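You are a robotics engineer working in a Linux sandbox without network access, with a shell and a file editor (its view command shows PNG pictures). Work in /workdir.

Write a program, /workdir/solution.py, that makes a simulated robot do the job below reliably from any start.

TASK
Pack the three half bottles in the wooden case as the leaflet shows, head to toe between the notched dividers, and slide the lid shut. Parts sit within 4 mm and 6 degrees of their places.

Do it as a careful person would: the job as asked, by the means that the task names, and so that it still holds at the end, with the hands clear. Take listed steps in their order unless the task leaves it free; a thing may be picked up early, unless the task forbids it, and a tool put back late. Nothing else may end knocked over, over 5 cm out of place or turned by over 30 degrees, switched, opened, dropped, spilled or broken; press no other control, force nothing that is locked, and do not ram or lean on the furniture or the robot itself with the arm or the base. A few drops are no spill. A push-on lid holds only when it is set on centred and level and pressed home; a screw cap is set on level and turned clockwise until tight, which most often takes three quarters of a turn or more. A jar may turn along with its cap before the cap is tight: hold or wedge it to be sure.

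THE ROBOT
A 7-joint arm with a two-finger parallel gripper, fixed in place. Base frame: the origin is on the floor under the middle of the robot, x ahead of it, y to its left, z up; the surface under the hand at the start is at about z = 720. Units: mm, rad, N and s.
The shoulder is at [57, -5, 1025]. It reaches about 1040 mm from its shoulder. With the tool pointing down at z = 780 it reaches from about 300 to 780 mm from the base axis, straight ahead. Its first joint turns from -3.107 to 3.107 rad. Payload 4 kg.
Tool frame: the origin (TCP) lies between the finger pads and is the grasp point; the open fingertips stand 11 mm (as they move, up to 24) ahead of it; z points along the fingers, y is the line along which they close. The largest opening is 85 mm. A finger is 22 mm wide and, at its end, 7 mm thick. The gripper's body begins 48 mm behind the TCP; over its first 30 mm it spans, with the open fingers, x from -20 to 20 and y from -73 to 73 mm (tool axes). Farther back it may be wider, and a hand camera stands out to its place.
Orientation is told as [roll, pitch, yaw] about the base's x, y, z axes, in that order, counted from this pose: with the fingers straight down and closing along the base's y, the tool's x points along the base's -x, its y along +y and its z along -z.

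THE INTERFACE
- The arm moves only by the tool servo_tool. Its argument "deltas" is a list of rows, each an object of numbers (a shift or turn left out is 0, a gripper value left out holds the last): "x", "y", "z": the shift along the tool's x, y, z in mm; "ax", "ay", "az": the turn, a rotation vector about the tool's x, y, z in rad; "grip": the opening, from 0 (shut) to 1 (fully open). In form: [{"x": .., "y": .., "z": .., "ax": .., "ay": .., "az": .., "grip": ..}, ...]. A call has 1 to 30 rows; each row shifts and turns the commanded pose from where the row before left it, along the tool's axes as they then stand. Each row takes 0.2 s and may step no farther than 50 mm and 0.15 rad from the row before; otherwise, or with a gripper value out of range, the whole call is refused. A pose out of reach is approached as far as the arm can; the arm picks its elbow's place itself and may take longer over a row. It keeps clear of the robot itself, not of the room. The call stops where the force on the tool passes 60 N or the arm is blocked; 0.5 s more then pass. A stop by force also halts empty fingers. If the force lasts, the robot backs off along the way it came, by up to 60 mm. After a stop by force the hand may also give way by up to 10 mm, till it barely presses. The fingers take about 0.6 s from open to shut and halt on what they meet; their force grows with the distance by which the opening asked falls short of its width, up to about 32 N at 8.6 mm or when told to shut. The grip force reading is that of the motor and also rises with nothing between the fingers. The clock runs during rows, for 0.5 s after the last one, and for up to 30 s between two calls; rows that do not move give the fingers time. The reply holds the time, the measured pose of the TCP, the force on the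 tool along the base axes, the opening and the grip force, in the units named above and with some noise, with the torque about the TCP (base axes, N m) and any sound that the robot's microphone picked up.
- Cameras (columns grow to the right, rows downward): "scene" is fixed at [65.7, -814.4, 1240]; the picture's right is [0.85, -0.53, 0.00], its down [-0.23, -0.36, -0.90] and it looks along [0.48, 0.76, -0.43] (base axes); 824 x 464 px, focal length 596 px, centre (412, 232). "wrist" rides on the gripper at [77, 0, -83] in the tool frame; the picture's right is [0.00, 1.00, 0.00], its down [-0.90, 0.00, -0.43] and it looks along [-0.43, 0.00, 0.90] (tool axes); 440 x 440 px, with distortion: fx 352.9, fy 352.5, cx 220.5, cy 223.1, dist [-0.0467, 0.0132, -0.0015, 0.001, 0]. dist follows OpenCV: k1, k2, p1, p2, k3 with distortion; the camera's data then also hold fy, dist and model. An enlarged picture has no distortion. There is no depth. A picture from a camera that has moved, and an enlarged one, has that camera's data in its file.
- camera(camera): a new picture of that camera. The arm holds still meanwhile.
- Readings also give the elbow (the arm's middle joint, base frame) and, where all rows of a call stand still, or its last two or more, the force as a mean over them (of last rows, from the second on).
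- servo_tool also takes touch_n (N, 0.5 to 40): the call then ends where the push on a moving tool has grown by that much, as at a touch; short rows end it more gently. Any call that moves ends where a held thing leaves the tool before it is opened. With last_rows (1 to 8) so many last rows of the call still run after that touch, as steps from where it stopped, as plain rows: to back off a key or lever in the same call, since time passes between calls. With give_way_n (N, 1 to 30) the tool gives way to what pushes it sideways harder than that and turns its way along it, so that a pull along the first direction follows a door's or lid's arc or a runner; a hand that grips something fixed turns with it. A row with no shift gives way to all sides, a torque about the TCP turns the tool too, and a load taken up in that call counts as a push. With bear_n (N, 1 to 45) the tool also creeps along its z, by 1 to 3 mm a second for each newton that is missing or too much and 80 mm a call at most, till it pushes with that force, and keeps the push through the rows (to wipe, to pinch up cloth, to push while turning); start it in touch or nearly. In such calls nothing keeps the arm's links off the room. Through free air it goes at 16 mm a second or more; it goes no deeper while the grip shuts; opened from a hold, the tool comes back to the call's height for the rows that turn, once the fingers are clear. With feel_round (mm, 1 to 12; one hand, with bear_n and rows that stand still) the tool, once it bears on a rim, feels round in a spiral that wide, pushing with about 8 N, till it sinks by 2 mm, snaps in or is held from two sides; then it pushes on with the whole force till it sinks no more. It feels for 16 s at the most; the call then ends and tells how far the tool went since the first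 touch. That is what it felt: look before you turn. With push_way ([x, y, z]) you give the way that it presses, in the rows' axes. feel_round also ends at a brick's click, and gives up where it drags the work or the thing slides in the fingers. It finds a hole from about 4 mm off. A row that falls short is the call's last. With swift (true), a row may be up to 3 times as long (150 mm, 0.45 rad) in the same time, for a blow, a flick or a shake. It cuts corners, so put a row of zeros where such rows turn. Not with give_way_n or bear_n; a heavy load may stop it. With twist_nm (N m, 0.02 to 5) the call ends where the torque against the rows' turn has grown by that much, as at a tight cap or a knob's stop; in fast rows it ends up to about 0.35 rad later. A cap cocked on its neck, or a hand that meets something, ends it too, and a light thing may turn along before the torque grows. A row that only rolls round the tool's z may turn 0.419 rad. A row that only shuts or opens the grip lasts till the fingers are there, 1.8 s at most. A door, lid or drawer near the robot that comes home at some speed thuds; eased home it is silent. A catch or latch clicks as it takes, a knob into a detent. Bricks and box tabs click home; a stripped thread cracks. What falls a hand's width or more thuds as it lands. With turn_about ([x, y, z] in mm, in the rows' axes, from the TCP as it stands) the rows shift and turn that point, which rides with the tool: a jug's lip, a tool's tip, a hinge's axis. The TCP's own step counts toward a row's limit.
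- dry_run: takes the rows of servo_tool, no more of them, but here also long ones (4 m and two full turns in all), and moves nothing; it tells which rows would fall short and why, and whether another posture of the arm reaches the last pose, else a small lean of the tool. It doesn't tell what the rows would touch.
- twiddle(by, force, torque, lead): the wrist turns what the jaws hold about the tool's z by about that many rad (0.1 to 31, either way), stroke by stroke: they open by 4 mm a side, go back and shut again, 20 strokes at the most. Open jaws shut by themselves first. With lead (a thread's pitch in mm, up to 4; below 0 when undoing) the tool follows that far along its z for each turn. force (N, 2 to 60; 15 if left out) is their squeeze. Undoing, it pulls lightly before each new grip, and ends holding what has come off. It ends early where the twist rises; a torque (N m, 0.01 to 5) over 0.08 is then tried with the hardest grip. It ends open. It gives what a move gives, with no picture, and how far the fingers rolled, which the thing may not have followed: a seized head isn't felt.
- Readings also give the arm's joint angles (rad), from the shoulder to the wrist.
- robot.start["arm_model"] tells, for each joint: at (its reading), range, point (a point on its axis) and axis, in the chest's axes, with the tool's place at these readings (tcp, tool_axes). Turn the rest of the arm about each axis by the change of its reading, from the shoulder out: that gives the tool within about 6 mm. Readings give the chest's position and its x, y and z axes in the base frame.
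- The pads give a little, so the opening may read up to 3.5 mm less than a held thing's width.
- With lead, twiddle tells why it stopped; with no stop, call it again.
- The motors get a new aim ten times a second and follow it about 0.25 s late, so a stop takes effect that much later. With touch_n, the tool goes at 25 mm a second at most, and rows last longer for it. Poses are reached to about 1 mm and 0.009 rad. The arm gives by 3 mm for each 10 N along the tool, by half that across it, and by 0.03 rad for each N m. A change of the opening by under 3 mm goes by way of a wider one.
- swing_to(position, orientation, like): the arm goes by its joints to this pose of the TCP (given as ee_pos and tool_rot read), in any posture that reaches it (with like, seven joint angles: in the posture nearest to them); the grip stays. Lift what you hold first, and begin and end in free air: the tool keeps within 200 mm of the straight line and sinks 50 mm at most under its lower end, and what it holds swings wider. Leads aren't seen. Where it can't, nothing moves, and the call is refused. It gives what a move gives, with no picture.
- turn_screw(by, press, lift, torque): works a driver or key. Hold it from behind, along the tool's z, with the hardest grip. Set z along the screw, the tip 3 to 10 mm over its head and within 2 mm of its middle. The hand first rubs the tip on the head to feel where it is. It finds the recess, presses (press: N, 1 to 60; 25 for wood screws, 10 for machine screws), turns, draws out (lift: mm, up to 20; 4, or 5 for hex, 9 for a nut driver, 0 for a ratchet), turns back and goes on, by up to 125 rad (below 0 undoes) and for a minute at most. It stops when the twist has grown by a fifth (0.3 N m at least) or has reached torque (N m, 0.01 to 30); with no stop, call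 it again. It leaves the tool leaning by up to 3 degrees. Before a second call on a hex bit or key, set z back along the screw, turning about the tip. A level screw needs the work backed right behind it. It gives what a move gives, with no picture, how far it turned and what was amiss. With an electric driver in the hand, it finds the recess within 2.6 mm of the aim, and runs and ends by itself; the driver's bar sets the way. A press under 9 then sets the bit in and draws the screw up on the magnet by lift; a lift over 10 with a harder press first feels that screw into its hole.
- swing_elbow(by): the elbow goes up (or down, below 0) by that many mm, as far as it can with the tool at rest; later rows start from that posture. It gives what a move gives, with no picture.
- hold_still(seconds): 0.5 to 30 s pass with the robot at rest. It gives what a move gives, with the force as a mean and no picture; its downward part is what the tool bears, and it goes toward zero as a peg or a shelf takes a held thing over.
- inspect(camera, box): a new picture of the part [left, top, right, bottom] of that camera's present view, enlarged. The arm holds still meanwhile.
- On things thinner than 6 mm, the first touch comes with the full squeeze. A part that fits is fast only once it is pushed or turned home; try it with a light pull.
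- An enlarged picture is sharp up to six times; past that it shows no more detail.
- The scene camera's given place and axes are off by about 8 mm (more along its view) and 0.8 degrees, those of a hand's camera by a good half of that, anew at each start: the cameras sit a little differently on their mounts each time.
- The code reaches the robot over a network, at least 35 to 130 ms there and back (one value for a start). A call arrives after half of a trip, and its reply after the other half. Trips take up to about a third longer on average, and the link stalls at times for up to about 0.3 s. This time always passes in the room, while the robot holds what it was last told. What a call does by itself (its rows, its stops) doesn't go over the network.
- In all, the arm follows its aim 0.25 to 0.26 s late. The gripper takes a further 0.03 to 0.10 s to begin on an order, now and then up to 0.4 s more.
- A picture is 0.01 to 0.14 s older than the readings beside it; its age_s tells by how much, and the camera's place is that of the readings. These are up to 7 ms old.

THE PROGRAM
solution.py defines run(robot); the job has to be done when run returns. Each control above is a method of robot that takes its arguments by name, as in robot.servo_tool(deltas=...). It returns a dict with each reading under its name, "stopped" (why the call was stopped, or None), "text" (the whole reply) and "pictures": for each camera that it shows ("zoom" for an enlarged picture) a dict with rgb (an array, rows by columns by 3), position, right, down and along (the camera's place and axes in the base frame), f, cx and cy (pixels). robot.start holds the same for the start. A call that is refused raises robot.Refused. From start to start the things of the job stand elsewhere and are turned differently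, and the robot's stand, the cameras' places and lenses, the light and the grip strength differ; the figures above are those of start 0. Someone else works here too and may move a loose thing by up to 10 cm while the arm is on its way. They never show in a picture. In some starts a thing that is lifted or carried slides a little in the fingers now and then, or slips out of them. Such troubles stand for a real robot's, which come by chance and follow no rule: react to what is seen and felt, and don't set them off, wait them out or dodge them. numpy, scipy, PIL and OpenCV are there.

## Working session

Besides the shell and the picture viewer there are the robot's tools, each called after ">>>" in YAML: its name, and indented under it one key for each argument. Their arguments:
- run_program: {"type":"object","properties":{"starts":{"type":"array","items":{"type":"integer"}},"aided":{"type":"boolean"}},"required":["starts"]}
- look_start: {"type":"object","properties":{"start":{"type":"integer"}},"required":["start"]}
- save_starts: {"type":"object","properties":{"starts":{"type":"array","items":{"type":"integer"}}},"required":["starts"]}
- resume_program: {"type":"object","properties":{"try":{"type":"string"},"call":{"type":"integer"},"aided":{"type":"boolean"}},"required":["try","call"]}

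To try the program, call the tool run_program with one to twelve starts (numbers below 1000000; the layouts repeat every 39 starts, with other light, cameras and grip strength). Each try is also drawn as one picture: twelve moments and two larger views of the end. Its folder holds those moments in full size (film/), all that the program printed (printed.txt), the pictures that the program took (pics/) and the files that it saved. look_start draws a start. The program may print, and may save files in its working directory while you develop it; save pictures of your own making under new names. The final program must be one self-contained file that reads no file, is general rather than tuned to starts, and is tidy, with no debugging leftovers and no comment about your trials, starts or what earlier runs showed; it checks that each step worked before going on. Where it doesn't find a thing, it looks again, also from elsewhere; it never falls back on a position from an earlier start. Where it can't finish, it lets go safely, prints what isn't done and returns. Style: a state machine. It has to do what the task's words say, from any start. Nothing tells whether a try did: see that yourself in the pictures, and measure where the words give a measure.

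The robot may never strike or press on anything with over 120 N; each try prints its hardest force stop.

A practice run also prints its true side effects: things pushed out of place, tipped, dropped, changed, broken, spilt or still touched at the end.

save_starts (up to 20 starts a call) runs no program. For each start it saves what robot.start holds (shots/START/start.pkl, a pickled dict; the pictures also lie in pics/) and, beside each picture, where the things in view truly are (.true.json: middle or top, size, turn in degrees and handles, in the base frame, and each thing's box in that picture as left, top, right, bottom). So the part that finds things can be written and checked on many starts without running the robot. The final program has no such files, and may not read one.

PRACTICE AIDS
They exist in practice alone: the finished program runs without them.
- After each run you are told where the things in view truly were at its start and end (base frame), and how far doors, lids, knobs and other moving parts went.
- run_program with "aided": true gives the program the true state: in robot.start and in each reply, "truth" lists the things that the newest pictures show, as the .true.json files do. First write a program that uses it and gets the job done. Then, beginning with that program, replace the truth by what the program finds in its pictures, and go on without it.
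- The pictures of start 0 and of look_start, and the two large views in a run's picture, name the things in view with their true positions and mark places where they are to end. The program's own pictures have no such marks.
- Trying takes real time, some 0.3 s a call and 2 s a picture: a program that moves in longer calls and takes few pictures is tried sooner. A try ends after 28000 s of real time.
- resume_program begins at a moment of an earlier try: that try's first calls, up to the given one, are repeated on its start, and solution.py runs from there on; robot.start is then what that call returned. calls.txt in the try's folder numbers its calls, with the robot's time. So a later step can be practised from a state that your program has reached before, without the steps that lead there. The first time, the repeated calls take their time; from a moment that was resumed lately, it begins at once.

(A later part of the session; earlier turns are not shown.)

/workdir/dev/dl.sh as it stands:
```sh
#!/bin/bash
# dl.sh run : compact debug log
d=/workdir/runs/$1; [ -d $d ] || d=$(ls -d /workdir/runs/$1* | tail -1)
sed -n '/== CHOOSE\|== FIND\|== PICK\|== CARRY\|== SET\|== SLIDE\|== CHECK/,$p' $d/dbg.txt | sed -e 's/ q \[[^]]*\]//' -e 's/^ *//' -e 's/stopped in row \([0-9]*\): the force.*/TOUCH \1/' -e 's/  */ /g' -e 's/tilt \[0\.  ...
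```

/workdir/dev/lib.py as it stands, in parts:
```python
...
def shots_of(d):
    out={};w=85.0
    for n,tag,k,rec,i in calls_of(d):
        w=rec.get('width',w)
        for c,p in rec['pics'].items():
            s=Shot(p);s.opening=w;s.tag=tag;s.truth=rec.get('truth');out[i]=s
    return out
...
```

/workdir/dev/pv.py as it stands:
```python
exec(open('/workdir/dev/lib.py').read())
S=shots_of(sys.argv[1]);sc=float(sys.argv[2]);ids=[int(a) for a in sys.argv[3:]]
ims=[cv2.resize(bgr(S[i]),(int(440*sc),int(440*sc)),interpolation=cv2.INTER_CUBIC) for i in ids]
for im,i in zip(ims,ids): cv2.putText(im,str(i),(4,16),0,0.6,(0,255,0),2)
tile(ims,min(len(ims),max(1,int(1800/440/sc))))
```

```bash
cd /workdir; dev/dl.sh 019_start65 | sed -n '/== FIND lid/,$p' | grep -v "^settle" | cut -c1-135 | awk '/== SLIDE_LID/{n++} n<3' | grep -v "share 0\.[0-5]" | awk 'NR<22 || NR>42' | head -120
```

```text
== FIND lid call 373 t 803.4 real 1113 cpu 89
send 374 t 807.9 [ 546. -213.7 1011.3] [0.0, 0.405, 3.14] F [-0.1, 0.0, 0.5] T [-0.03, -0.01, -0.01] w 84.8 0.1 
fit lid [ 616.4 -213.2 746. ] yaw -89.97 share 1.00/231 wk 0.99 d [-0.4 -0.2 -0. ] [0. 0. 0.]
fit lid [ 616.4 -213.2 746. ] yaw -89.97 share 1.00/231 wk 0.99 d [-0. -0. -0.] [0. 0. 0.]
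== PLAN lid call 375 t 807.9 real 1117 cpu 89
== PICK lid call 375 t 807.9 real 1117 cpu 89
way SLIDE_LID cost 0.44 [122.5 3.6 33. ] z [-0.15 -0. -0.99] [ 0.15 -0.01 -0.99] to [543.5 111.5 803.7] yaw 86.90 tilt [ 0. -0.]
send 376 t 810.9 [ 626.2 -333.7 888.1] [-0.002, -0.152, 3.14] F [-0.2, -0.7, -0.5] T [-0.01, 0.01, 0.0] w 84.8 0.0 
send 377 t 812.3 [ 626.6 -333.2 888.3] [-0.002, -0.152, 3.14] F [-0.5, 0.5, 0.8] T [0.0, -0.01, -0.01] w 35.9 0.0 
fit lid [ 616.7 -213.2 746. ] yaw -89.98 share 1.00/94 wk 0.87 d [ 0. 0.3 -0. ] [ 0. 0. -0.]
send 379 t 814.8 [ 623.5 -337.6 801.6] [-0.002, -0.15, -3.138] F [-0.5, 0.1, -0.5] T [0.01, -0.03, 0.0] w 35.9 0.1 
send 380 t 815.6 [ 623.1 -336.1 801.9] [0.0, -0.15, -3.138] F [0.0, -0.1, -0.2] T [-0.01, 0.02, 0.01] w 35.9 0.1 
send 381 t 816.4 [ 623.1 -336. 801. ] [-0.002, -0.15, -3.138] F [0.6, -0.2, 0.3] T [-0.01, 0.01, -0.02] w 35.9 0.1 
send 382 t 819.4 [ 619.3 -335.8 778.6] [-0.002, -0.15, -3.138] F [-0.6, -0.9, 0.6] T [0.0, -0.04, 0.01] w 35.9 0.0 
send 383 t 820.7 [ 619.6 -335.7 779.3] [0.0, -0.15, -3.14] F [1.0, -0.4, 0.3] T [0.02, 0.01, -0.04] w 15.9 41.1 
== CARRY lid call 384 t 820.7 real 1128 cpu 90
send 385 t 822.8 [ 619.9 -335.8 803.8] [0.006, -0.15, -3.14] F [-0.7, 0.1, -1.0] T [-0.2, 0.03, 0.0] w 15.9 40.4 
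send 386 t 825.0 [ 619.7 -335.9 874.7] [-0.004, -0.148, -3.138] F [0.9, 0.5, -1.7] T [-0.16, 0.02, 0.01] w 15.9 41.0 
== SLIDE_LID lid call 386 t 825.0 real 1132 cpu 90
send 387 t 831.6 [571.9 367.5 885.4] [0.002, -0.15, -0.573] F [0.1, 0.6, -0.9] T [0.2, -0.12, 0.02] w 16.3 40.7 
send 388 t 833.9 [562.1 506.8 887.4] [0.002, -0.151, -0.056] F [-0.5, -0.1, -2.2] T [0.21, -0.01, 0.0] w 16.3 40.6 
send 410 t 863.6 [561.4 494.6 839.5] [0.0, -0.145, -0.056] F [-0.8, 1.2, -1.5] T [0.18, -0.01, -0.06] w 16.3 40.9 TOUCH 8
send 411 t 864.8 [561.7 499.6 838.7] [-0.002, -0.145, -0.052] F [-0.2, 0.1, -2.2] T [0.19, -0.06, 0.03] w 16.3 41.2 
send 412 t 865.5 [562.1 499.9 838.5] [-0.002, -0.145, -0.052] F [-0.2, -0.6, -1.5] T [0.22, -0.01, 0.03] w 16.3 40.2 
send 413 t 867.5 [561.7 494.4 839.6] [0.0, -0.145, -0.056] F [1.3, 1.0, -2.9] T [0.26, -0.01, -0.02] w 16.3 40.5 TOUCH 8
send 414 t 868.7 [562.1 499.9 837.9] [-0.002, -0.145, -0.052] F [-0.3, -0.4, -2.8] T [0.17, 0.05, 0.0] w 16.3 41.1 
send 415 t 869.5 [562.5 499.5 835.7] [-0.002, -0.145, -0.052] F [0.1, 0.4, -2.1] T [0.19, 0.01, 0.03] w 16.3 40.7 
send 416 t 870.3 [561. 499.8 836.6] [-0.002, -0.147, -0.052] F [0.7, 0.7, -2.4] T [0.17, 0.01, 0.02] w 16.3 41.0 
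send 417 t 872.5 [561.3 494.5 836.3] [0.0, -0.145, -0.056] F [0.7, 1.2, -1.9] T [0.27, -0.04, -0.04] w 16.3 40.8 TOUCH 9
send 418 t 873.7 [561.6 499.8 836.4] [0.003, -0.145, -0.056] F [1.7, -0.3, -2.4] T [0.2, 0.0, -0.01] w 16.3 40.5 
send 419 t 874.5 [562.9 499.4 837.3] [0.005, -0.145, -0.056] F [0.1, 0.7, -1.7] T [0.21, 0.01, -0.01] w 16.3 40.4 
send 420 t 875.2 [563. 499.8 836.3] [0.003, -0.145, -0.056] F [-1.0, -0.1, -0.9] T [0.21, 0.0, -0.02] w 16.3 40.9 
send 421 t 877.5 [561.7 494.1 837.5] [0.005, -0.146, -0.056] F [0.7, 0.2, -2.5] T [0.2, -0.01, 0.0] w 16.3 41.1 TOUCH 9
send 422 t 878.6 [562.4 499.4 834.5] [0.003, -0.145, -0.056] F [0.4, 0.6, -1.3] T [0.21, 0.0, -0.04] w 16.3 41.2 
send 423 t 881.0 [561.4 493.8 835.4] [0.007, -0.145, -0.058] F [0.9, 2.0, -2.4] T [0.25, 0.01, -0.09] w 16.3 41.3 TOUCH 9
send 424 t 882.2 [561.4 499. 833.6] [0.01, -0.145, -0.059] F [0.2, -0.1, -2.1] T [0.19, 0.03, -0.01] w 16.3 41.5 
!! it does not enter the grooves
== RECOVER lid call 424 t 882.2 real 1199 cpu 90
== PUT_BACK lid call 425 t 882.2 real 1200 cpu 90
send 426 t 885.8 [564.4 544.3 833.3] [0.01, -0.145, -0.059] F [0.5, 1.0, -1.7] T [0.19, 0.0, -0.01] w 16.3 40.7 
send 427 t 888.6 [565. 544.3 877.6] [0.01, -0.145, -0.059] F [-0.2, 0.8, -2.2] T [0.17, -0.03, 0.02] w 16.3 40.5 
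send 428 t 895.2 [ 615. -282.6 873.9] [0.005, -0.149, -2.955] F [-0.2, 0.6, -0.9] T [-0.05, 0.11, 0.0] w 16.1 41.1 
send 429 t 896.9 [ 618.4 -336.1 875.4] [0.0, -0.148, -3.14] F [0.5, 0.4, -1.5] T [-0.16, -0.02, 0.01] w 16.1 40.5 
send 430 t 897.7 [ 619.4 -335.4 875.3] [0.0, -0.147, -3.14] F [0.0, 0.6, -1.9] T [-0.21, -0.02, 0.01] w 16.1 40.9 
send 431 t 902.6 [ 620. -336.4 791.4] [-0.012, -0.143, -3.135] F [-0.4, -0.3, 2.3] T [0.24, -0.07, 0.12] w 16.5 40.7 
send 432 t 903.4 [ 619.9 -336.4 790.7] [-0.005, -0.145, -3.138] F [1.2, -3.1, 2.1] T [0.3, -0.13, 0.26] w 16.5 40.7 
send 433 t 905.1 [ 619. -335.5 783.8] [0.003, -0.161, -3.14] F [0.0, -0.4, -0.3] T [0.02, -0.01, -0.03] w 0.0 31.1 stopped in row 6: th
!! it left the fingers
== RECOVER lid call 433 t 905.1 real 1238 cpu 90
send 435 t 908.5 [ 630.6 -335.8 852.9] [0.003, -0.161, -3.142] F [-0.7, -0.5, -1.2] T [-0.01, 0.01, -0.02] w 0.0 31.0 
send 436 t 910.1 [ 630.4 -335.6 853.5] [0.003, -0.161, -3.142] F [0.6, -0.6, -0.8] T [0.0, 0.02, -0.01] w 85.2 0.1 
== CHECK lid call 436 t 910.1 real 1244 cpu 90
send 437 t 915.3 [ 488. 161.6 1031. ] [-0.004, 0.346, 3.14] F [-0.4, 0.4, -0.1] T [-0.02, -0.01, 0.01] w 85.2 0.0 
send 439 t 917.6 [ 487. 51.6 1031.5] [0.002, 0.353, -3.141] F [0.3, 1.0, 0.4] T [-0.02, 0.01, -0.06] w 85.2 0.0 
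fit case [441.6 35.1 720.4] yaw -77.64 share 0.81/557 wk 0.60 d [ 2.4 -1. 0.4] [0. 0. 1.4]
fit case [440.5 40.3 720.4] yaw 102.35 share 0.98/556 wk 0.97 d [-2.5 -0.3 0.4] [0. 0. 0.4]
fit case [438.3 40.2 721.8] yaw -167.65 share 0.60/558 wk 0.38 d [ 0.7 -2.8 1.8] [ 0. 0. -0.5]
fit case [441.3 37.5 718. ] yaw 12.33 share 0.63/565 wk 0.59 d [-1.3 -2.4 -2. ] [0. 0. 1.3]
fit case [440.5 40.3 720.3] yaw 102.35 share 0.98/556 wk 0.97 d [0. 0. 0.] [ 0. 0. -0.]
fit case [440.7 39.1 720.3] yaw -77.64 share 0.75/553 wk 0.44 d [ 1.2 0. -0. ] [0. 0. 0.]
send 441 t 922.9 [ 384.9 94.4 1029.7] [0.002, 0.353, -3.141] F [-0.4, 0.5, 0.2] T [0.0, 0.01, 0.01] w 85.2 0.0 
send 443 t 925.2 [ 384.9 -14.1 1030.2] [0.002, 0.353, -3.141] F [0.6, 0.6, -0.1] T [0.0, -0.03, -0.02] w 85.2 0.0 
fit case [440.4 40.3 720.3] yaw 102.34 share 0.89/664 wk 0.88 d [0. 0.1 0. ] [ 0. 0. -0.]
== FIND lid call 444 t 925.2 real 1262 cpu 94
send 445 t 928.4 [ 547.3 -212.8 1015.3] [0.0, 0.395, -3.136] F [-0.6, 1.2, 0.5] T [-0.02, -0.01, -0.01] w 85.2 0.1 
== SEARCH lid call 446 t 928.4 real 1266 cpu 94
send 447 t 933.1 [ 573.2 -255. 1058.5] [-0.149, -0.003, 1.567] F [0.3, 0.9, -0.2] T [-0.01, 0.03, -0.01] w 85.2 0.0 
send 449 t 938.3 [ 467.1 -213.9 1021.8] [0.002, 0.7, 3.142] F [-0.9, 0.1, 0.2] T [0.02, 0.02, 0.01] w 85.2 0.0 
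send 451 t 940.8 [ 600.2 -212.1 1064.7] [0.003, 0.203, 3.14] F [-0.2, 0.3, -0.6] T [-0.04, -0.02, 0.0] w 85.2 0.0 
send 453 t 945.2 [ 574.1 -171.1 1057.7] [0.15, 0.0, -1.566] F [-0.4, -0.7, -0.2] T [0.01, 0.0, 0.01] w 85.2 0.1 
fit lid [ 615.5 -235.3 746. ] yaw -88.26 tilt [0. 0.1] share 0.99/961 wk 0.97 d [-3.8 0.3 -6. ] [ 0.1 -0. 0.2]
fit lid [ 672. -233.6 745.8] yaw -88.30 tilt [ 0. -0.1] share 0.64/919 wk 0.45 d [-0.8 -1. -6.2] [-0. 8. 0.2]
fit lid [ 615.6 -235.3 746. ] yaw -88.27 share 0.99/961 wk 0.97 d [0. 0.1 0. ] [ 0. 0. -0.]
== PLAN lid call 454 t 945.2 real 1346 cpu 140
== PICK lid call 454 t 945.2 real 1346 cpu 140
way SLIDE_LID cost 0.30 [122.5 -7.1 33.8] z [ 0.3 0.01 -0.96] [-0.29 -0.06 -0.96] to [439.2 45.7 803.7] yaw 102.34 tilt [0. 0.]
send 455 t 981.9 [ 592.8 -318.3 948.4] [0.035, -0.235, 1.012] F [0.5, 1.0, -0.7] T [0.0, 0.03, 0.04] w 85.2 0.1 
send 456 t 984.9 [ 598.4 -357. 887. ] [0.005, -0.3, 0.028] F [-0.1, -0.4, -0.7] T [-0.01, -0.02, 0.02] w 85.2 0.0 
send 457 t 986.2 [ 598.4 -357.1 887.1] [0.005, -0.3, 0.028] F [0.0, 0.3, -0.2] T [-0.01, -0.02, 0.0] w 35.8 0.0 
fit lid [ 615.7 -235.5 746. ] yaw -88.29 share 1.00/110 wk 0.93 d [ 0.2 0.2 -0. ] [ 0. 0. -0.]
send 459 t 988.8 [ 605.9 -360.7 800.6] [-0.007, -0.3, 0.032] F [0.4, 0.9, 0.7] T [0.02, -0.04, 0.0] w 35.8 0.1 
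send 460 t 989.5 [ 606.2 -358. 800.9] [-0.007, -0.3, 0.032] F [-0.6, -0.4, -0.1] T [0.02, 0.0, -0.01] w 35.8 0.0 
send 461 t 992.3 [ 612.5 -358.2 779.8] [-0.007, -0.3, 0.032] F [-0.6, 0.5, 0.1] T [0.02, 0.0, 0.01] w 35.8 0.1 
send 462 t 993.5 [ 612.4 -358.3 779.7] [-0.007, -0.3, 0.032] F [-0.6, 0.6, 0.7] T [0.04, -0.14, 0.14] w 16.0 40.2 
== CARRY lid call 463 t 993.5 real 1376 cpu 140
send 464 t 995.5 [ 613.3 -357.8 804.3] [-0.005, -0.297, 0.031] F [-0.1, -0.1, -1.9] T [-0.2, 0.02, 0.0] w 16.0 41.4 
send 465 t 997.7 [ 612.4 -359.1 876.3] [-0.003, -0.302, 0.032] F [-0.2, 0.1, -1.5] T [-0.2, 0.03, -0.03] w 16.0 41.1 
== SLIDE_LID lid call 465 t 997.7 real 1381 cpu 140
send 466 t 1004.3 [403. 303.3 885.2] [-0.002, -0.3, 2.806] F [0.4, 0.1, -2.1] T [0.21, -0.07, 0.0] w 16.3 40.5 
send 467 t 1006.7 [361.4 434.6 885.8] [-0.004, -0.304, -2.93] F [-0.7, -0.1, -1.8] T [0.21, 0.03, 0.0] w 16.3 41.0 
send 468 t 1009.3 [361.9 434.7 848.5] [0.003, -0.304, -2.932] F [1.4, 0.3, -2.2] T [0.22, 0.01, -0.01] w 16.3 41.2 
send 469 t 1010.0 [363.4 427. 847.9] [0.003, -0.302, -2.932] F [-0.6, 0.2, -2.3] T [0.2, 0.02, 0.0] w 16.3 41.2 
send 470 t 1010.8 [364.3 426.4 847.8] [0.003, -0.302, -2.932] F [-0.6, 0.2, -1.7] T [0.2, 0.01, 0.01] w 16.3 40.9 
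send 471 t 1012.6 [364. 423.2 847.3] [0.004, -0.302, -2.929] F [0.1, 0.5, -2.7] T [0.27, 0.0, 0.14] w 16.3 41.1 TOUCH 7
send 472 t 1013.6 [363.7 427. 848.9] [0.004, -0.302, -2.932] F [0.3, 0.5, -1.5] T [0.21, 0.02, 0.02] w 16.3 41.1 
send 473 t 1014.4 [363.4 426.7 845.9] [0.004, -0.304, -2.932] F [0.8, 0.1, -1.5] T [0.19, 0.0, -0.03] w 16.3 41.2 
send 474 t 1015.2 [364.4 426.4 845.5] [0.004, -0.302, -2.932] F [-0.2, 1.2, -1.9] T [0.19, 0.02, -0.01] w 16.3 40.8 
send 475 t 1017.0 [364. 423. 846.4] [0.003, -0.302, -2.928] F [-0.2, 1.2, -2.0] T [0.2, 0.03, 0.11] w 16.3 41.4 TOUCH 7
send 476 t 1018.0 [362.9 426.4 846.6] [0.004, -0.302, -2.932] F [-0.3, -0.2, -2.1] T [0.16, 0.01, -0.01] w 16.3 41.1 
send 477 t 1018.8 [363.8 428. 844.3] [0.004, -0.304, -2.932] F [0.2, -0.6, -2.8] T [0.21, 0.0, -0.01] w 16.3 40.9 
send 478 t 1019.6 [363.9 426.8 844.7] [0.004, -0.302, -2.932] F [-0.3, 0.4, -2.6] T [0.18, 0.0, 0.03] w 16.3 40.8 
send 479 t 1021.4 [364.2 423.3 845. ] [0.004, -0.302, -2.932] F [0.3, 0.0, -1.8] T [0.17, 0.05, 0.03] w 16.3 40.3 TOUCH 7
send 480 t 1022.4 [363. 426. 845.6] [0.004, -0.302, -2.932] F [0.1, 0.3, -1.2] T [0.19, 0.02, -0.02] w 16.3 40.5 
send 481 t 1023.2 [364.1 427.6 842.5] [0.004, -0.304, -2.932] F [-0.4, 0.7, -2.7] T [0.17, 0.05, 0.03] w 16.3 39.9 
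send 482 t 1025.2 [364.7 422.9 844.4] [0.002, -0.304, -2.929] F [0.6, 0.5, -0.6] T [0.23, 0.08, 0.09] w 16.3 40.2 TOUCH 7
send 483 t 1026.3 [362.4 426.1 843.5] [0.003, -0.302, -2.932] F [0.1, -0.3, -1.9] T [0.19, 0.07, -0.01] w 16.3 40.9 
send 484 t 1027.1 [364.5 427.3 842. ] [0.003, -0.303, -2.932] F [-1.0, 0.2, -2.1] T [0.19, 0.0, 0.03] w 16.3 40.6 
send 485 t 1029.2 [365. 423.1 842.7] [0.003, -0.302, -2.93] F [-0.1, 1.1, -1.1] T [0.17, -0.01, 0.01] w 16.3 40.5 TOUCH 8
send 486 t 1030.4 [362.9 426.7 841.7] [0.003, -0.302, -2.932] F [0.6, 0.5, -2.5] T [0.2, 0.03, 0.0] w 16.3 40.8 
send 487 t 1031.2 [364.1 426.8 840.7] [0.003, -0.303, -2.932] F [0.3, -0.1, -2.6] T [0.18, 0.03, 0.0] w 16.3 40.7 
send 488 t 1033.2 [363.4 422.3 841.4] [0.002, -0.302, -2.927] F [-0.2, 0.5, -1.4] T [0.25, 0.01, 0.14] w 16.3 40.5 TOUCH 8
send 489 t 1034.3 [362.9 426.3 840.7] [0.004, -0.304, -2.932] F [0.4, 0.3, -1.7] T [0.2, 0.02, 0.02] w 16.3 40.5 
send 490 t 1035.1 [363.6 427.3 839.3] [0.004, -0.304, -2.932] F [-0.3, -0.2, -1.7] T [0.17, 0.02, 0.01] w 16.3 41.1 
send 491 t 1035.9 [363.8 427.7 838.7] [0.004, -0.302, -2.932] F [-0.7, 0.7, -1.4] T [0.19, -0.03, -0.03] w 16.3 40.8 
send 492 t 1038.1 [363.8 422.6 838.6] [0.004, -0.302, -2.929] F [-0.4, 1.1, -2.4] T [0.25, -0.01, 0.11] w 16.3 40.8 TOUCH 8
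send 493 t 1039.2 [362.6 426.7 839.1] [0.003, -0.302, -2.932] F [-1.1, 0.1, -1.4] T [0.2, 0.0, 0.02] w 16.3 41.0 
send 494 t 1040.0 [365.3 426.6 837.2] [0.003, -0.304, -2.932] F [0.1, -0.4, -1.9] T [0.13, 0.02, 0.07] w 16.3 41.3 
send 495 t 1040.8 [364. 427.3 837.7] [0.003, -0.302, -2.932] F [-0.1, 0.0, -2.2] T [0.17, 0.02, 0.04] w 16.3 40.8 
send 496 t 1042.8 [364.2 422.9 837.5] [0.003, -0.304, -2.93] F [-0.3, 0.2, -2.0] T [0.21, 0.01, 0.07] w 16.3 41.1 TOUCH 8
send 497 t 1043.8 [362.4 426.6 838.3] [0.003, -0.302, -2.93] F [0.0, 0.4, -2.2] T [0.18, 0.06, 0.03] w 16.3 40.4 
```

```bash
cd /workdir && cat > /tmp/x.py <<'EOF'
exec(open('/workdir/dev/lib.py').read())
for run in ('019_start65','019_start59','019_start44'):
    for i,s in shots_of(run).items():
        if s.tag.split()[0] in ('RECOVER','PICK') and 'lid' in s.tag and s.opening<30: print(run[-2:],i,s.tag[:7],s.tool[:3,3].round(1),s.opening,[(t['name'][:6],t['centre'],t['yaw'],t['tilt'],t['foot_top_z']) for t in s.truth or [] if 'lid' in t['name']])
EOF
python3 /tmp/x.py | head -14; grep -H "entered at" runs/01[789]*/dbg.txt | sed 's/runs.//;s/.dbg.txt: *entered at//' | tr '\n' ';'; echo; for r in 41 42 44 47 49 51 58 59 65 85; do echo -n "$r: "; dev/dl.sh 019_start$r | sed -n '/== PICK lid/,$p' | grep -m1 "^way" | cut -c24-58 | tr '\n' ' '; dev/dl.sh 019_start$r | sed -n '/== CARRY lid/,$p' | grep -m5 "^send" | sed 's/.* w //' | tr '\n' '|'; echo; done; ls runs/019_start65/film
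```

```text
65 384 PICK li [ 618.7 -336.   779. ] 15.9 [('slidin', [617.0, -214.0, 757.0], -90.0, 0, [746.0, 768.0])]
65 425 RECOVER [561.3 498.7 833.2] 16.3 [('slidin', [558.0, 378.0, 790.0], 87.0, 6, [765.0, 815.0])]
65 434 RECOVER [ 618.2 -335.9  783.6] 0.0 [('slidin', [616.0, -236.0, 757.0], -88.0, 0, [746.0, 768.0])]
65 463 PICK li [ 611.8 -358.6  779.3] 16.0 [('slidin', [616.0, -236.0, 757.0], -88.0, 0, [746.0, 768.0])]
65 504 RECOVER [362.3 426.6 834.4] 16.3 [('slidin', [380.0, 306.0, 794.0], 102.0, 5, [772.0, 817.0])]
65 544 PICK li [ 612.6 -357.   780. ] 16.1 [('slidin', [616.0, -235.0, 757.0], -88.0, 0, [746.0, 768.0])]
65 548 RECOVER [295.2 223.  897.8] 16.1 [('slidin', [246.0, 116.0, 852.0], 68.0, 8, [820.0, 883.0])]
65 576 PICK li [ 611.8 -360.1  780.3] 16.3 [('slidin', [617.0, -238.0, 757.0], -89.0, 0, [746.0, 768.0])]
65 580 RECOVER [353.8 138.5 883. ] 18.8 [('slidin', [267.0, 54.0, 855.0], 47.0, 4, [833.0, 876.0])]
65 610 PICK li [ 612.1 -358.7  778.6] 16.1 [('slidin', [617.0, -236.0, 757.0], -89.0, 0, [746.0, 768.0])]
65 614 RECOVER [349.4 141.5 883.4] 18.8 [('slidin', [266.0, 55.0, 846.0], 48.0, 5, [819.0, 873.0])]
65 644 PICK li [ 610.  -358.7  779.8] 16.0 [('slidin', [614.0, -236.0, 757.0], -88.0, 0, [746.0, 768.0])]
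65 648 RECOVER [339.  161.4 883.3] 18.8 [('slidin', [263.0, 69.0, 843.0], 52.0, 6, [815.0, 870.0])]
65 680 PICK li [ 608.3 -360.6  779.8] 16.1 [('slidin', [612.0, -238.0, 757.0], -89.0, 0, [746.0, 768.0])]
017_start39 5.0;017_start40 5.0;017_start44 5.0;017_start51 5.0;017_start65 5.0;017_start68 6.5;018_start78 3.5;018_start79 5.0;018_start80 5.0;019_start41 6.5;019_start42 8.0;019_start44 5.0;019_start47 5.0;019_start49 6.5;019_start51 5.0;019_start58 5.0;019_start59 5.0;019_start85 8.0;
41:  [122.5 -7.1 33.8] z [ 0.3 0. -0.96 16.1 32.8 |16.1 33.1 |16.1 32.7 |16.1 32.9 |16.1 33.3 |
42:  [122.5 -3.6 33. ] z [ 0.15 0. -0.9 15.8 21.8 |15.8 22.4 |15.8 21.7 |15.8 22.2 |15.8 22.1 |
44:  [122.5 -16.5 32.7] z [ 0.68 0. -0. 16.1 45.0 |16.1 44.0 |16.1 45.2 |16.1 45.1 |16.1 45.5 |
47:  [122.5 -7.1 33.8] z [ 0.3 0. -0.96 16.1 42.8 |16.1 43.0 |16.1 42.9 |16.1 42.7 |16.1 42.8 |
49:  [122.5 0. 31.7] z [-0. -0. -1.] [- 15.8 38.3 |15.8 39.4 |15.8 38.8 |15.8 38.4 |15.8 38.3 |
51:  [122.5 0. 31.7] z [-0. 0. -1.] [-0 16.1 32.8 |16.1 32.2 |16.1 32.9 |16.1 33.1 |16.1 33.0 |
58:  [122.5 -7.1 33.8] z [ 0.3 -0. -0.9 16.2 41.2 |16.2 40.9 |16.2 41.4 |16.2 41.0 |16.2 40.7 |
59:  [122.5 0. 31.7] z [-0. 0. -1.] [-0 15.9 39.5 |15.9 39.9 |15.9 39.8 |15.9 39.6 |15.9 39.8 |
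65:  [122.5 3.6 33. ] z [-0.15 -0. -0.9 15.9 40.4 |15.9 41.0 |16.3 40.7 |16.3 40.6 |16.3 40.8 |
85:  [122.5 -3.6 33. ] z [ 0.15 -0. -0. 16.0 22.8 |16.0 23.1 |16.0 22.3 |16.0 22.9 |16.0 23.1 |
00_0s.png
01_70s.png
02_124s.png
03_178s.png
04_256s.png
05_362s.png
06_572s.png
07_785s.png
08_982s.png
09_1150s.png
10_1422s.png
11_1651s.png
```

View /workdir/runs/019_start65/film.png

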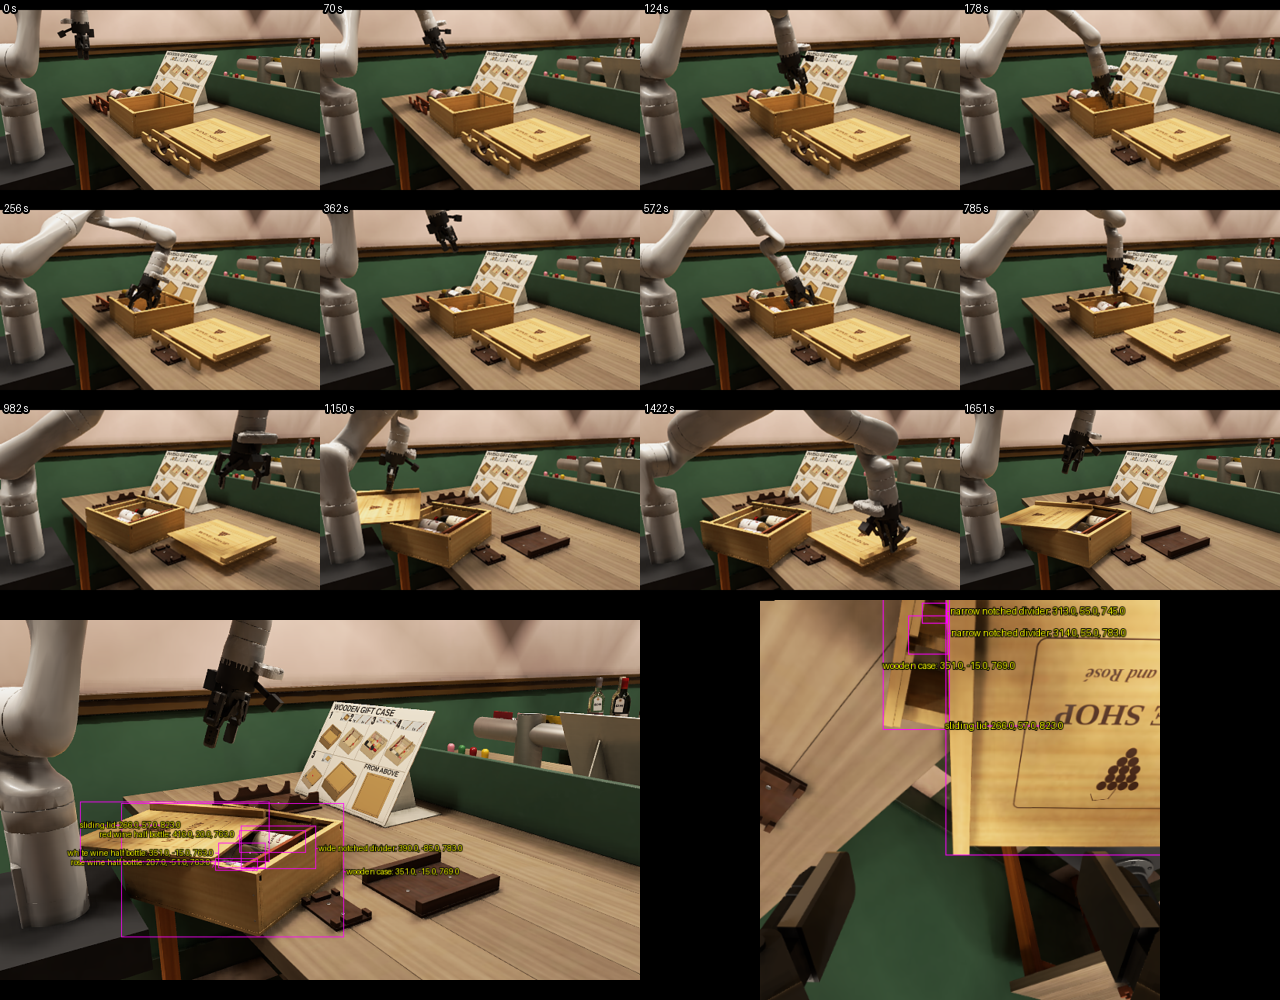

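```bash
cd /workdir && python3 /tmp/x.py | grep -v "^65"; cat dev/slides.py; for r in 59 44; do dev/dl.sh 019_start$r | sed -n '/== CARRY lid/,/== CHECK/p' | grep -v "^settle" | cut -c1-120 | awk '/== CHECK/{exit} NR<9 || /TOUCH|!!|==/ {print} ' | awk 'NR<11||NR>17'; done
```

```text
59 347 PICK li [ 667.4 -286.5  777.1] 15.9 [('slidin', [666.0, -164.0, 757.0], -90.0, 0, [746.0, 768.0])]
59 383 RECOVER [ 681.4 -241.7  832.1] 16.3 [('slidin', [667.0, -122.0, 787.0], -83.0, 7, [760.0, 815.0])]
59 385 RECOVER [ 681.1 -242.4  870.6] 0.0 [('slidin', [678.0, -143.0, 757.0], -72.0, 0, [746.0, 767.0])]
59 407 PICK li [ 712.2 -261.5  779.1] 16.1 [('slidin', [678.0, -143.0, 757.0], -72.0, 0, [746.0, 768.0])]
44 325 PICK li [ 699.8 -436.9  780.3] 16.1 [('slidin', [717.0, -314.0, 757.0], -90.0, 0, [746.0, 768.0])]
44 361 RECOVER [ 569.6 -384.6  835.4] 16.1 [('slidin', [595.0, -263.0, 810.0], -94.0, 1, [797.0, 823.0])]
44 389 PICK li [ 699.5 -436.5  777.7] 16.2 [('slidin', [717.0, -314.0, 757.0], -90.0, 0, [746.0, 768.0])]
exec(open('/workdir/dev/lib.py').read())
for run in sys.argv[1:]:
    C=calls_of(run);ref=None;held=False;out=[]
    for n,tag,k,rec,i in C:
        if n=='servo_tool':
            g=k['deltas'][0].get('grip')
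            if g is not None: held=(g==0 and rec['width']>4);ref=None;t0=rec['time'];w0=rec['width']
            w=rec['width'];t=rec['time']
        elif held and 'wrist' in rec['pics'] and rec.get('truth'):
            s=Shot(rec['pics']['wrist']);key={'divider':'divider','bottle':tag.split()[1],'lid':'lid'}[tag.split()[-1]]
            T=[x for x in rec['truth'] if key in x['name']]
            if not T: continue
            if ref is None: x=min(T,key=lambda x:norm(np.array(x['centre'])-s.tool[:3,3]));ref=carried(inverse(s.tool),x['centre']);last=ref;tl=x['tilt'];continue
            x=min(T,key=lambda x:norm(carried(inverse(s.tool),x['centre'])-ref));p=carried(inverse(s.tool),x['centre'])
            if norm(p-last)>2.0: out.append('%d %s t+%.0f %s tilt %s->%s w %.1f'%(i,tag,t-t0,(p-ref).round(1),tl,x['tilt'],w));last=p
    print(run,len(C));[print('    ',o) for o in out]
== CARRY lid call 347 t 727.8 real 1005 cpu 76
send 348 t 729.9 [ 669. -286.5 801.3] [0.005, -0.002, -3.136] F [-0.3, -0.4, -2.3] T [-0.21, -0.01, 0.02] w 15.9 39.5 
send 349 t 732.1 [ 667.6 -286. 873.7] [0.005, -0.002, -3.136] F [0.2, 0.6, -1.3] T [-0.23, 0.01, -0.01] w 15.9 39.9 
== SLIDE_LID lid call 349 t 732.1 real 1010 cpu 76
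send 350 t 734.0 [ 684.1 -251.2 886.6] [0.0, -0.004, -3.026] F [-0.3, -0.2, -1.1] T [-0.19, -0.02, -0.02] w 15.9 39.8 
send 351 t 736.8 [ 684. -250.1 846.2] [0.0, -0.004, -3.026] F [0.3, -0.7, -1.9] T [-0.22, -0.02, 0.01] w 15.9 39.6 
send 352 t 737.6 [ 681.4 -242.2 846.4] [0.0, -0.004, -3.028] F [-1.0, -0.2, -2.4] T [-0.19, -0.01, -0.02] w 15.9 39.8 
send 353 t 739.5 [ 682.1 -238. 846.8] [0.002, -0.004, -3.025] F [1.3, -0.7, -2.4] T [-0.24, -0.08, 0.04] w 15.9 39.4 TOU
!! it does not enter the grooves
== RECOVER lid call 382 t 782.5 real 1084 cpu 76
== CARRY lid call 325 t 688.3 real 944 cpu 74
send 326 t 690.3 [ 699.2 -437.3 804. ] [0.002, -0.747, 0.002] F [0.2, -0.3, -1.7] T [-0.16, 0.04, -0.01] w 16.1 45.0 
send 327 t 692.5 [ 699.3 -435.9 876. ] [0.004, -0.754, 0.0] F [-0.2, 1.0, -1.9] T [-0.21, 0.05, -0.02] w 16.1 44.0 
== SLIDE_LID lid call 327 t 692.5 real 947 cpu 74
send 328 t 695.2 [ 569.3 -392.7 886.1] [-0.007, -0.752, -0.059] F [-0.4, 0.5, -1.6] T [-0.2, 0.06, -0.02] w 16.1 45.2 
send 329 t 697.8 [ 569.8 -391.9 847.6] [-0.005, -0.751, -0.06] F [-0.5, 0.5, -2.4] T [-0.18, 0.06, -0.01] w 16.1 45.1 
send 330 t 698.5 [ 571.2 -384. 849.7] [-0.007, -0.752, -0.057] F [0.5, -0.5, -1.1] T [-0.19, 0.04, 0.01] w 16.1 45.5 
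send 331 t 700.8 [ 570.2 -378.8 848.7] [-0.005, -0.756, -0.066] F [-0.7, -0.2, -1.6] T [-0.19, 0.04, -0.05] w 16.1 45.0 
!! it does not enter the grooves
== RECOVER lid call 360 t 745.9 real 1020 cpu 75
```

```bash
cd /workdir && for r in 59 44; do dev/dl.sh 019_start$r | sed -n '/== SLIDE_LID lid/,/== CHECK/p' | awk '/== CHECK/{exit} /TOUCH|!!/ {print} ' | cut -c1-130 | sed 's/ t [0-9.]*//'; done;  dev/dl.sh 019_start59 | grep -A4 "== PUT_BACK lid" | cut -c1-200; python3 dev/slides.py 019_start{41,42,44,47,49,51,58,59,65,85} | cut -c1-120; python3 dev/pv.py 019_start44 1.0 325 361 389
```

```text
send 353 [ 682.1 -238. 846.8] [0.002, -0.004, -3.025] F [1.3, -0.7, -2.4] T [-0.24, -0.08, 0.04] w 15.9 39.4 TOUCH 7
send 356 [ 682.1 -237.9 845.7] [0.002, -0.004, -3.025] F [0.2, -0.6, -1.8] T [-0.25, -0.06, 0.04] w 15.9 40.0 TOUCH 8
send 361 [ 681.8 -237.7 844.5] [0.007, -0.001, -3.025] F [0.2, 0.1, -1.8] T [-0.23, -0.04, 0.04] w 15.9 40.0 TOUCH 8
send 364 [ 680.9 -237.6 842.3] [0.007, -0.004, -3.025] F [-1.1, -0.4, -2.0] T [-0.21, 0.0, 0.08] w 15.9 39.4 TOUCH 8
send 367 [ 681.6 -234.9 840.9] [0.007, -0.004, -3.025] F [-0.4, -0.7, -2.5] T [-0.29, -0.03, 0.1] w 16.3 39.4 TOUCH 12
send 370 [ 680.7 -235.1 839.9] [0.007, -0.003, -3.026] F [0.0, -0.5, -2.3] T [-0.17, -0.02, 0.0] w 16.3 39.7 TOUCH 11
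send 372 [ 682. -234.7 838.7] [0.009, -0.002, -3.025] F [-0.3, -0.6, -3.0] T [-0.25, -0.02, 0.07] w 16.3 40.4 TOUCH 11
send 375 [ 681.7 -234.7 837. ] [0.007, -0.004, -3.025] F [-0.3, -0.1, -1.8] T [-0.26, -0.04, 0.06] w 16.3 39.7 TOUCH 10
send 378 [ 681.3 -234.7 835.4] [0.007, -0.004, -3.024] F [0.5, -0.6, -2.0] T [-0.26, -0.04, 0.06] w 16.3 39.4 TOUCH 10
send 381 [ 680.9 -234.6 834.7] [0.007, -0.002, -3.025] F [0.3, -0.3, -2.4] T [-0.23, -0.04, 0.03] w 16.3 39.9 TOUCH 11
!! it does not enter the grooves
!! it left the fingers
send 331 [ 570.2 -378.8 848.7] [-0.005, -0.756, -0.066] F [-0.7, -0.2, -1.6] T [-0.19, 0.04, -0.05] w 16.1 45.0 TOUCH 9
send 334 [ 570.8 -378.5 847. ] [-0.007, -0.756, -0.068] F [1.0, -1.3, -2.2] T [-0.21, 0.03, -0.09] w 16.1 45.4 TOUCH 9
send 339 [ 569.1 -378.1 847.1] [-0.009, -0.754, -0.068] F [0.2, -1.6, -2.6] T [-0.26, 0.05, -0.16] w 16.1 44.6 TOUCH 10
send 341 [ 570.5 -371.6 844.2] [-0.01, -0.754, -0.061] F [-1.1, -0.7, -2.7] T [-0.28, 0.11, 0.09] w 16.1 44.3 TOUCH 16
send 345 [ 571.4 -372.3 843. ] [-0.005, -0.754, -0.061] F [-0.3, -0.6, -2.3] T [-0.19, 0.03, -0.02] w 16.1 44.7 TOUCH 14
send 347 [ 570.4 -370.7 841.5] [-0.004, -0.754, -0.063] F [-0.3, -0.5, -1.4] T [-0.18, 0.02, 0.02] w 16.1 45.0 TOUCH 16
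send 350 [ 570.5 -379.5 839.7] [-0.005, -0.754, -0.063] F [-0.6, 0.4, -2.6] T [-0.17, 0.03, 0.06] w 16.1 44.5 TOUCH 8
send 353 [ 570.3 -379.6 838.4] [-0.005, -0.754, -0.061] F [1.0, -1.0, -2.0] T [-0.24, 0.02, 0.04] w 16.1 44.4 TOUCH 8
send 356 [ 571.1 -379.6 836.6] [-0.005, -0.754, -0.063] F [0.8, -0.5, -1.6] T [-0.22, -0.01, 0.04] w 16.1 45.1 TOUCH 8
send 359 [ 570.9 -379.6 835.6] [-0.005, -0.754, -0.062] F [-1.1, 0.8, -2.0] T [-0.19, 0.04, 0.04] w 16.1 45.0 TOUCH 8
!! it does not enter the grooves
send 370 [ 698.9 -436.2 779.8] [0.016, -0.755, -0.012] F [-0.3, -1.1, -0.4] T [-0.13, 0.22, 0.04] w 16.1 45.0 TOUCH 16
== PUT_BACK lid call 383 t 782.5 real 1085 cpu 76
send 384 t 785.4 [ 681.6 -242.6 871. ] [0.01, -0.002, -3.026] F [0.1, 0.7, 0.2] T [0.03, 0.0, 0.0] w 0.0 28.4 stopped in row 11: the held thing left the tool; the command
!! it left the fingers
== RECOVER lid call 384 t 785.4 real 1089 cpu 76
send 386 t 788.8 [ 682.1 -241.8 940.9] [0.01, -0.002, -3.026] F [0.0, 0.0, 0.2] T [-0.03, 0.02, 0.03] w 0.0 28.0 
019_start41 453
     32 SLOT_DIVIDER lower dark divider t+9 [1.6 1.2 0.7] tilt 1->1 w 8.0
     43 RECOVER lower dark divider t+25 [-14.2   0.7  62. ] tilt 1->0 w 0.0
     62 SLOT_DIVIDER lower pale divider t+9 [1.  1.  4.3] tilt 0->4 w 8.1
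     67 SLOT_DIVIDER lower pale divider t+17 [0.2 1.1 1.7] tilt 0->0 w 8.1
     123 RECOVER white bottle t+5 [ 17.7 -31.   93.7] tilt 90->85 w 0.1
     346 SLOT_DIVIDER upper pale divider t+9 [ 0.5  0.6 13.4] tilt 179->177 w 7.9
     352 PUT_BACK upper pale divider t+18 [-0.5  0.1 11.2] tilt 179->175 w 7.9
019_start42 327
     72 SLOT_DIVIDER lower pale divider t+16 [-0.4 -1.9 -0.7] tilt 1->0 w 7.9
019_start44 429
019_start47 371
     31 SLOT_DIVIDER lower dark divider t+9 [-0.9  1.4  1.7] tilt 1->2 w 7.9
     64 SLOT_DIVIDER lower pale divider t+9 [-0.6 -0.7  3.2] tilt 1->3 w 8.0
     68 SLOT_DIVIDER lower pale divider t+16 [-0.7 -1.   0.6] tilt 1->0 w 8.0
019_start49 421
019_start51 316
019_start58 579
     284 RECOVER red bottle t+4 [ -0.4 -50.3  88.7] tilt 90->85 w 0.1
     440 SLOT_DIVIDER upper dark divider t+9 [-0.6 -1.   2.5] tilt 180->177 w 8.1
     444 SLOT_DIVIDER upper dark divider t+16 [-0.2 -1.4  0.2] tilt 180->180 w 8.1
     480 RECOVER upper pale divider t+4 [-18.9  -0.8 104.3] tilt 180->180 w 0.0
019_start59 444
     32 SLOT_DIVIDER lower dark divider t+8 [-1.2  0.5  4.8] tilt 1->4 w 8.1
     36 SLOT_DIVIDER lower dark divider t+15 [-1.7  0.9  2. ] tilt 1->0 w 8.1
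     383 RECOVER lid t+55 [ 0.1  1.7 25.1] tilt 0->7 w 16.3
     385 RECOVER lid t+58 [ 8.9 22.3 93.1] tilt 0->0 w 0.0
019_start65 796
     64 SLOT_DIVIDER lower pale divider t+9 [-0.3  0.7  4. ] tilt 1->4 w 7.9
     69 SLOT_DIVIDER lower pale divider t+16 [-0.1 -0.   1.5] tilt 1->0 w 7.9
     425 RECOVER lid t+62 [ 0.6  0.8 20. ] tilt 0->6 w 16.3
     434 RECOVER lid t+84 [ 0.3 22.   4.1] tilt 0->0 w 0.0
     504 RECOVER lid t+58 [ 5.  -0.9 18. ] tilt 0->5 w 16.3
     548 RECOVER lid t+11 [2.3 1.3 3.8] tilt 0->8 w 16.1
     580 RECOVER lid t+10 [-14.9  -0.1  -5.4] tilt 0->4 w 18.8
     614 RECOVER lid t+11 [-10.7  -0.4   4.6] tilt 0->5 w 18.8
     648 RECOVER lid t+11 [-13.1  -0.6   6.2] tilt 0->6 w 18.8
     684 RECOVER lid t+10 [-12.5  -0.7   3.3] tilt 0->6 w 18.7
     686 RECOVER lid t+12 [-10.1  -7.3  23.2] tilt 0->9 w 0.1
     713 RECOVER lid t+7 [-12.3  -0.4  -0.4] tilt 9->2 w 17.9
     783 RECOVER lid t+52 [2.  0.7 3.9] tilt 4->5 w 15.7
019_start85 322
     64 SLOT_DIVIDER lower pale divider t+9 [-0.9 -1.2  3.8] tilt 1->4 w 8.0
     68 SLOT_DIVIDER lower pale divider t+16 [-1.1 -0.6 -0.2] tilt 1->0 w 8.0
     258 SLOT_DIVIDER upper pale divider t+8 [-1.  -0.5  3.9] tilt 179->177 w 8.2
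```

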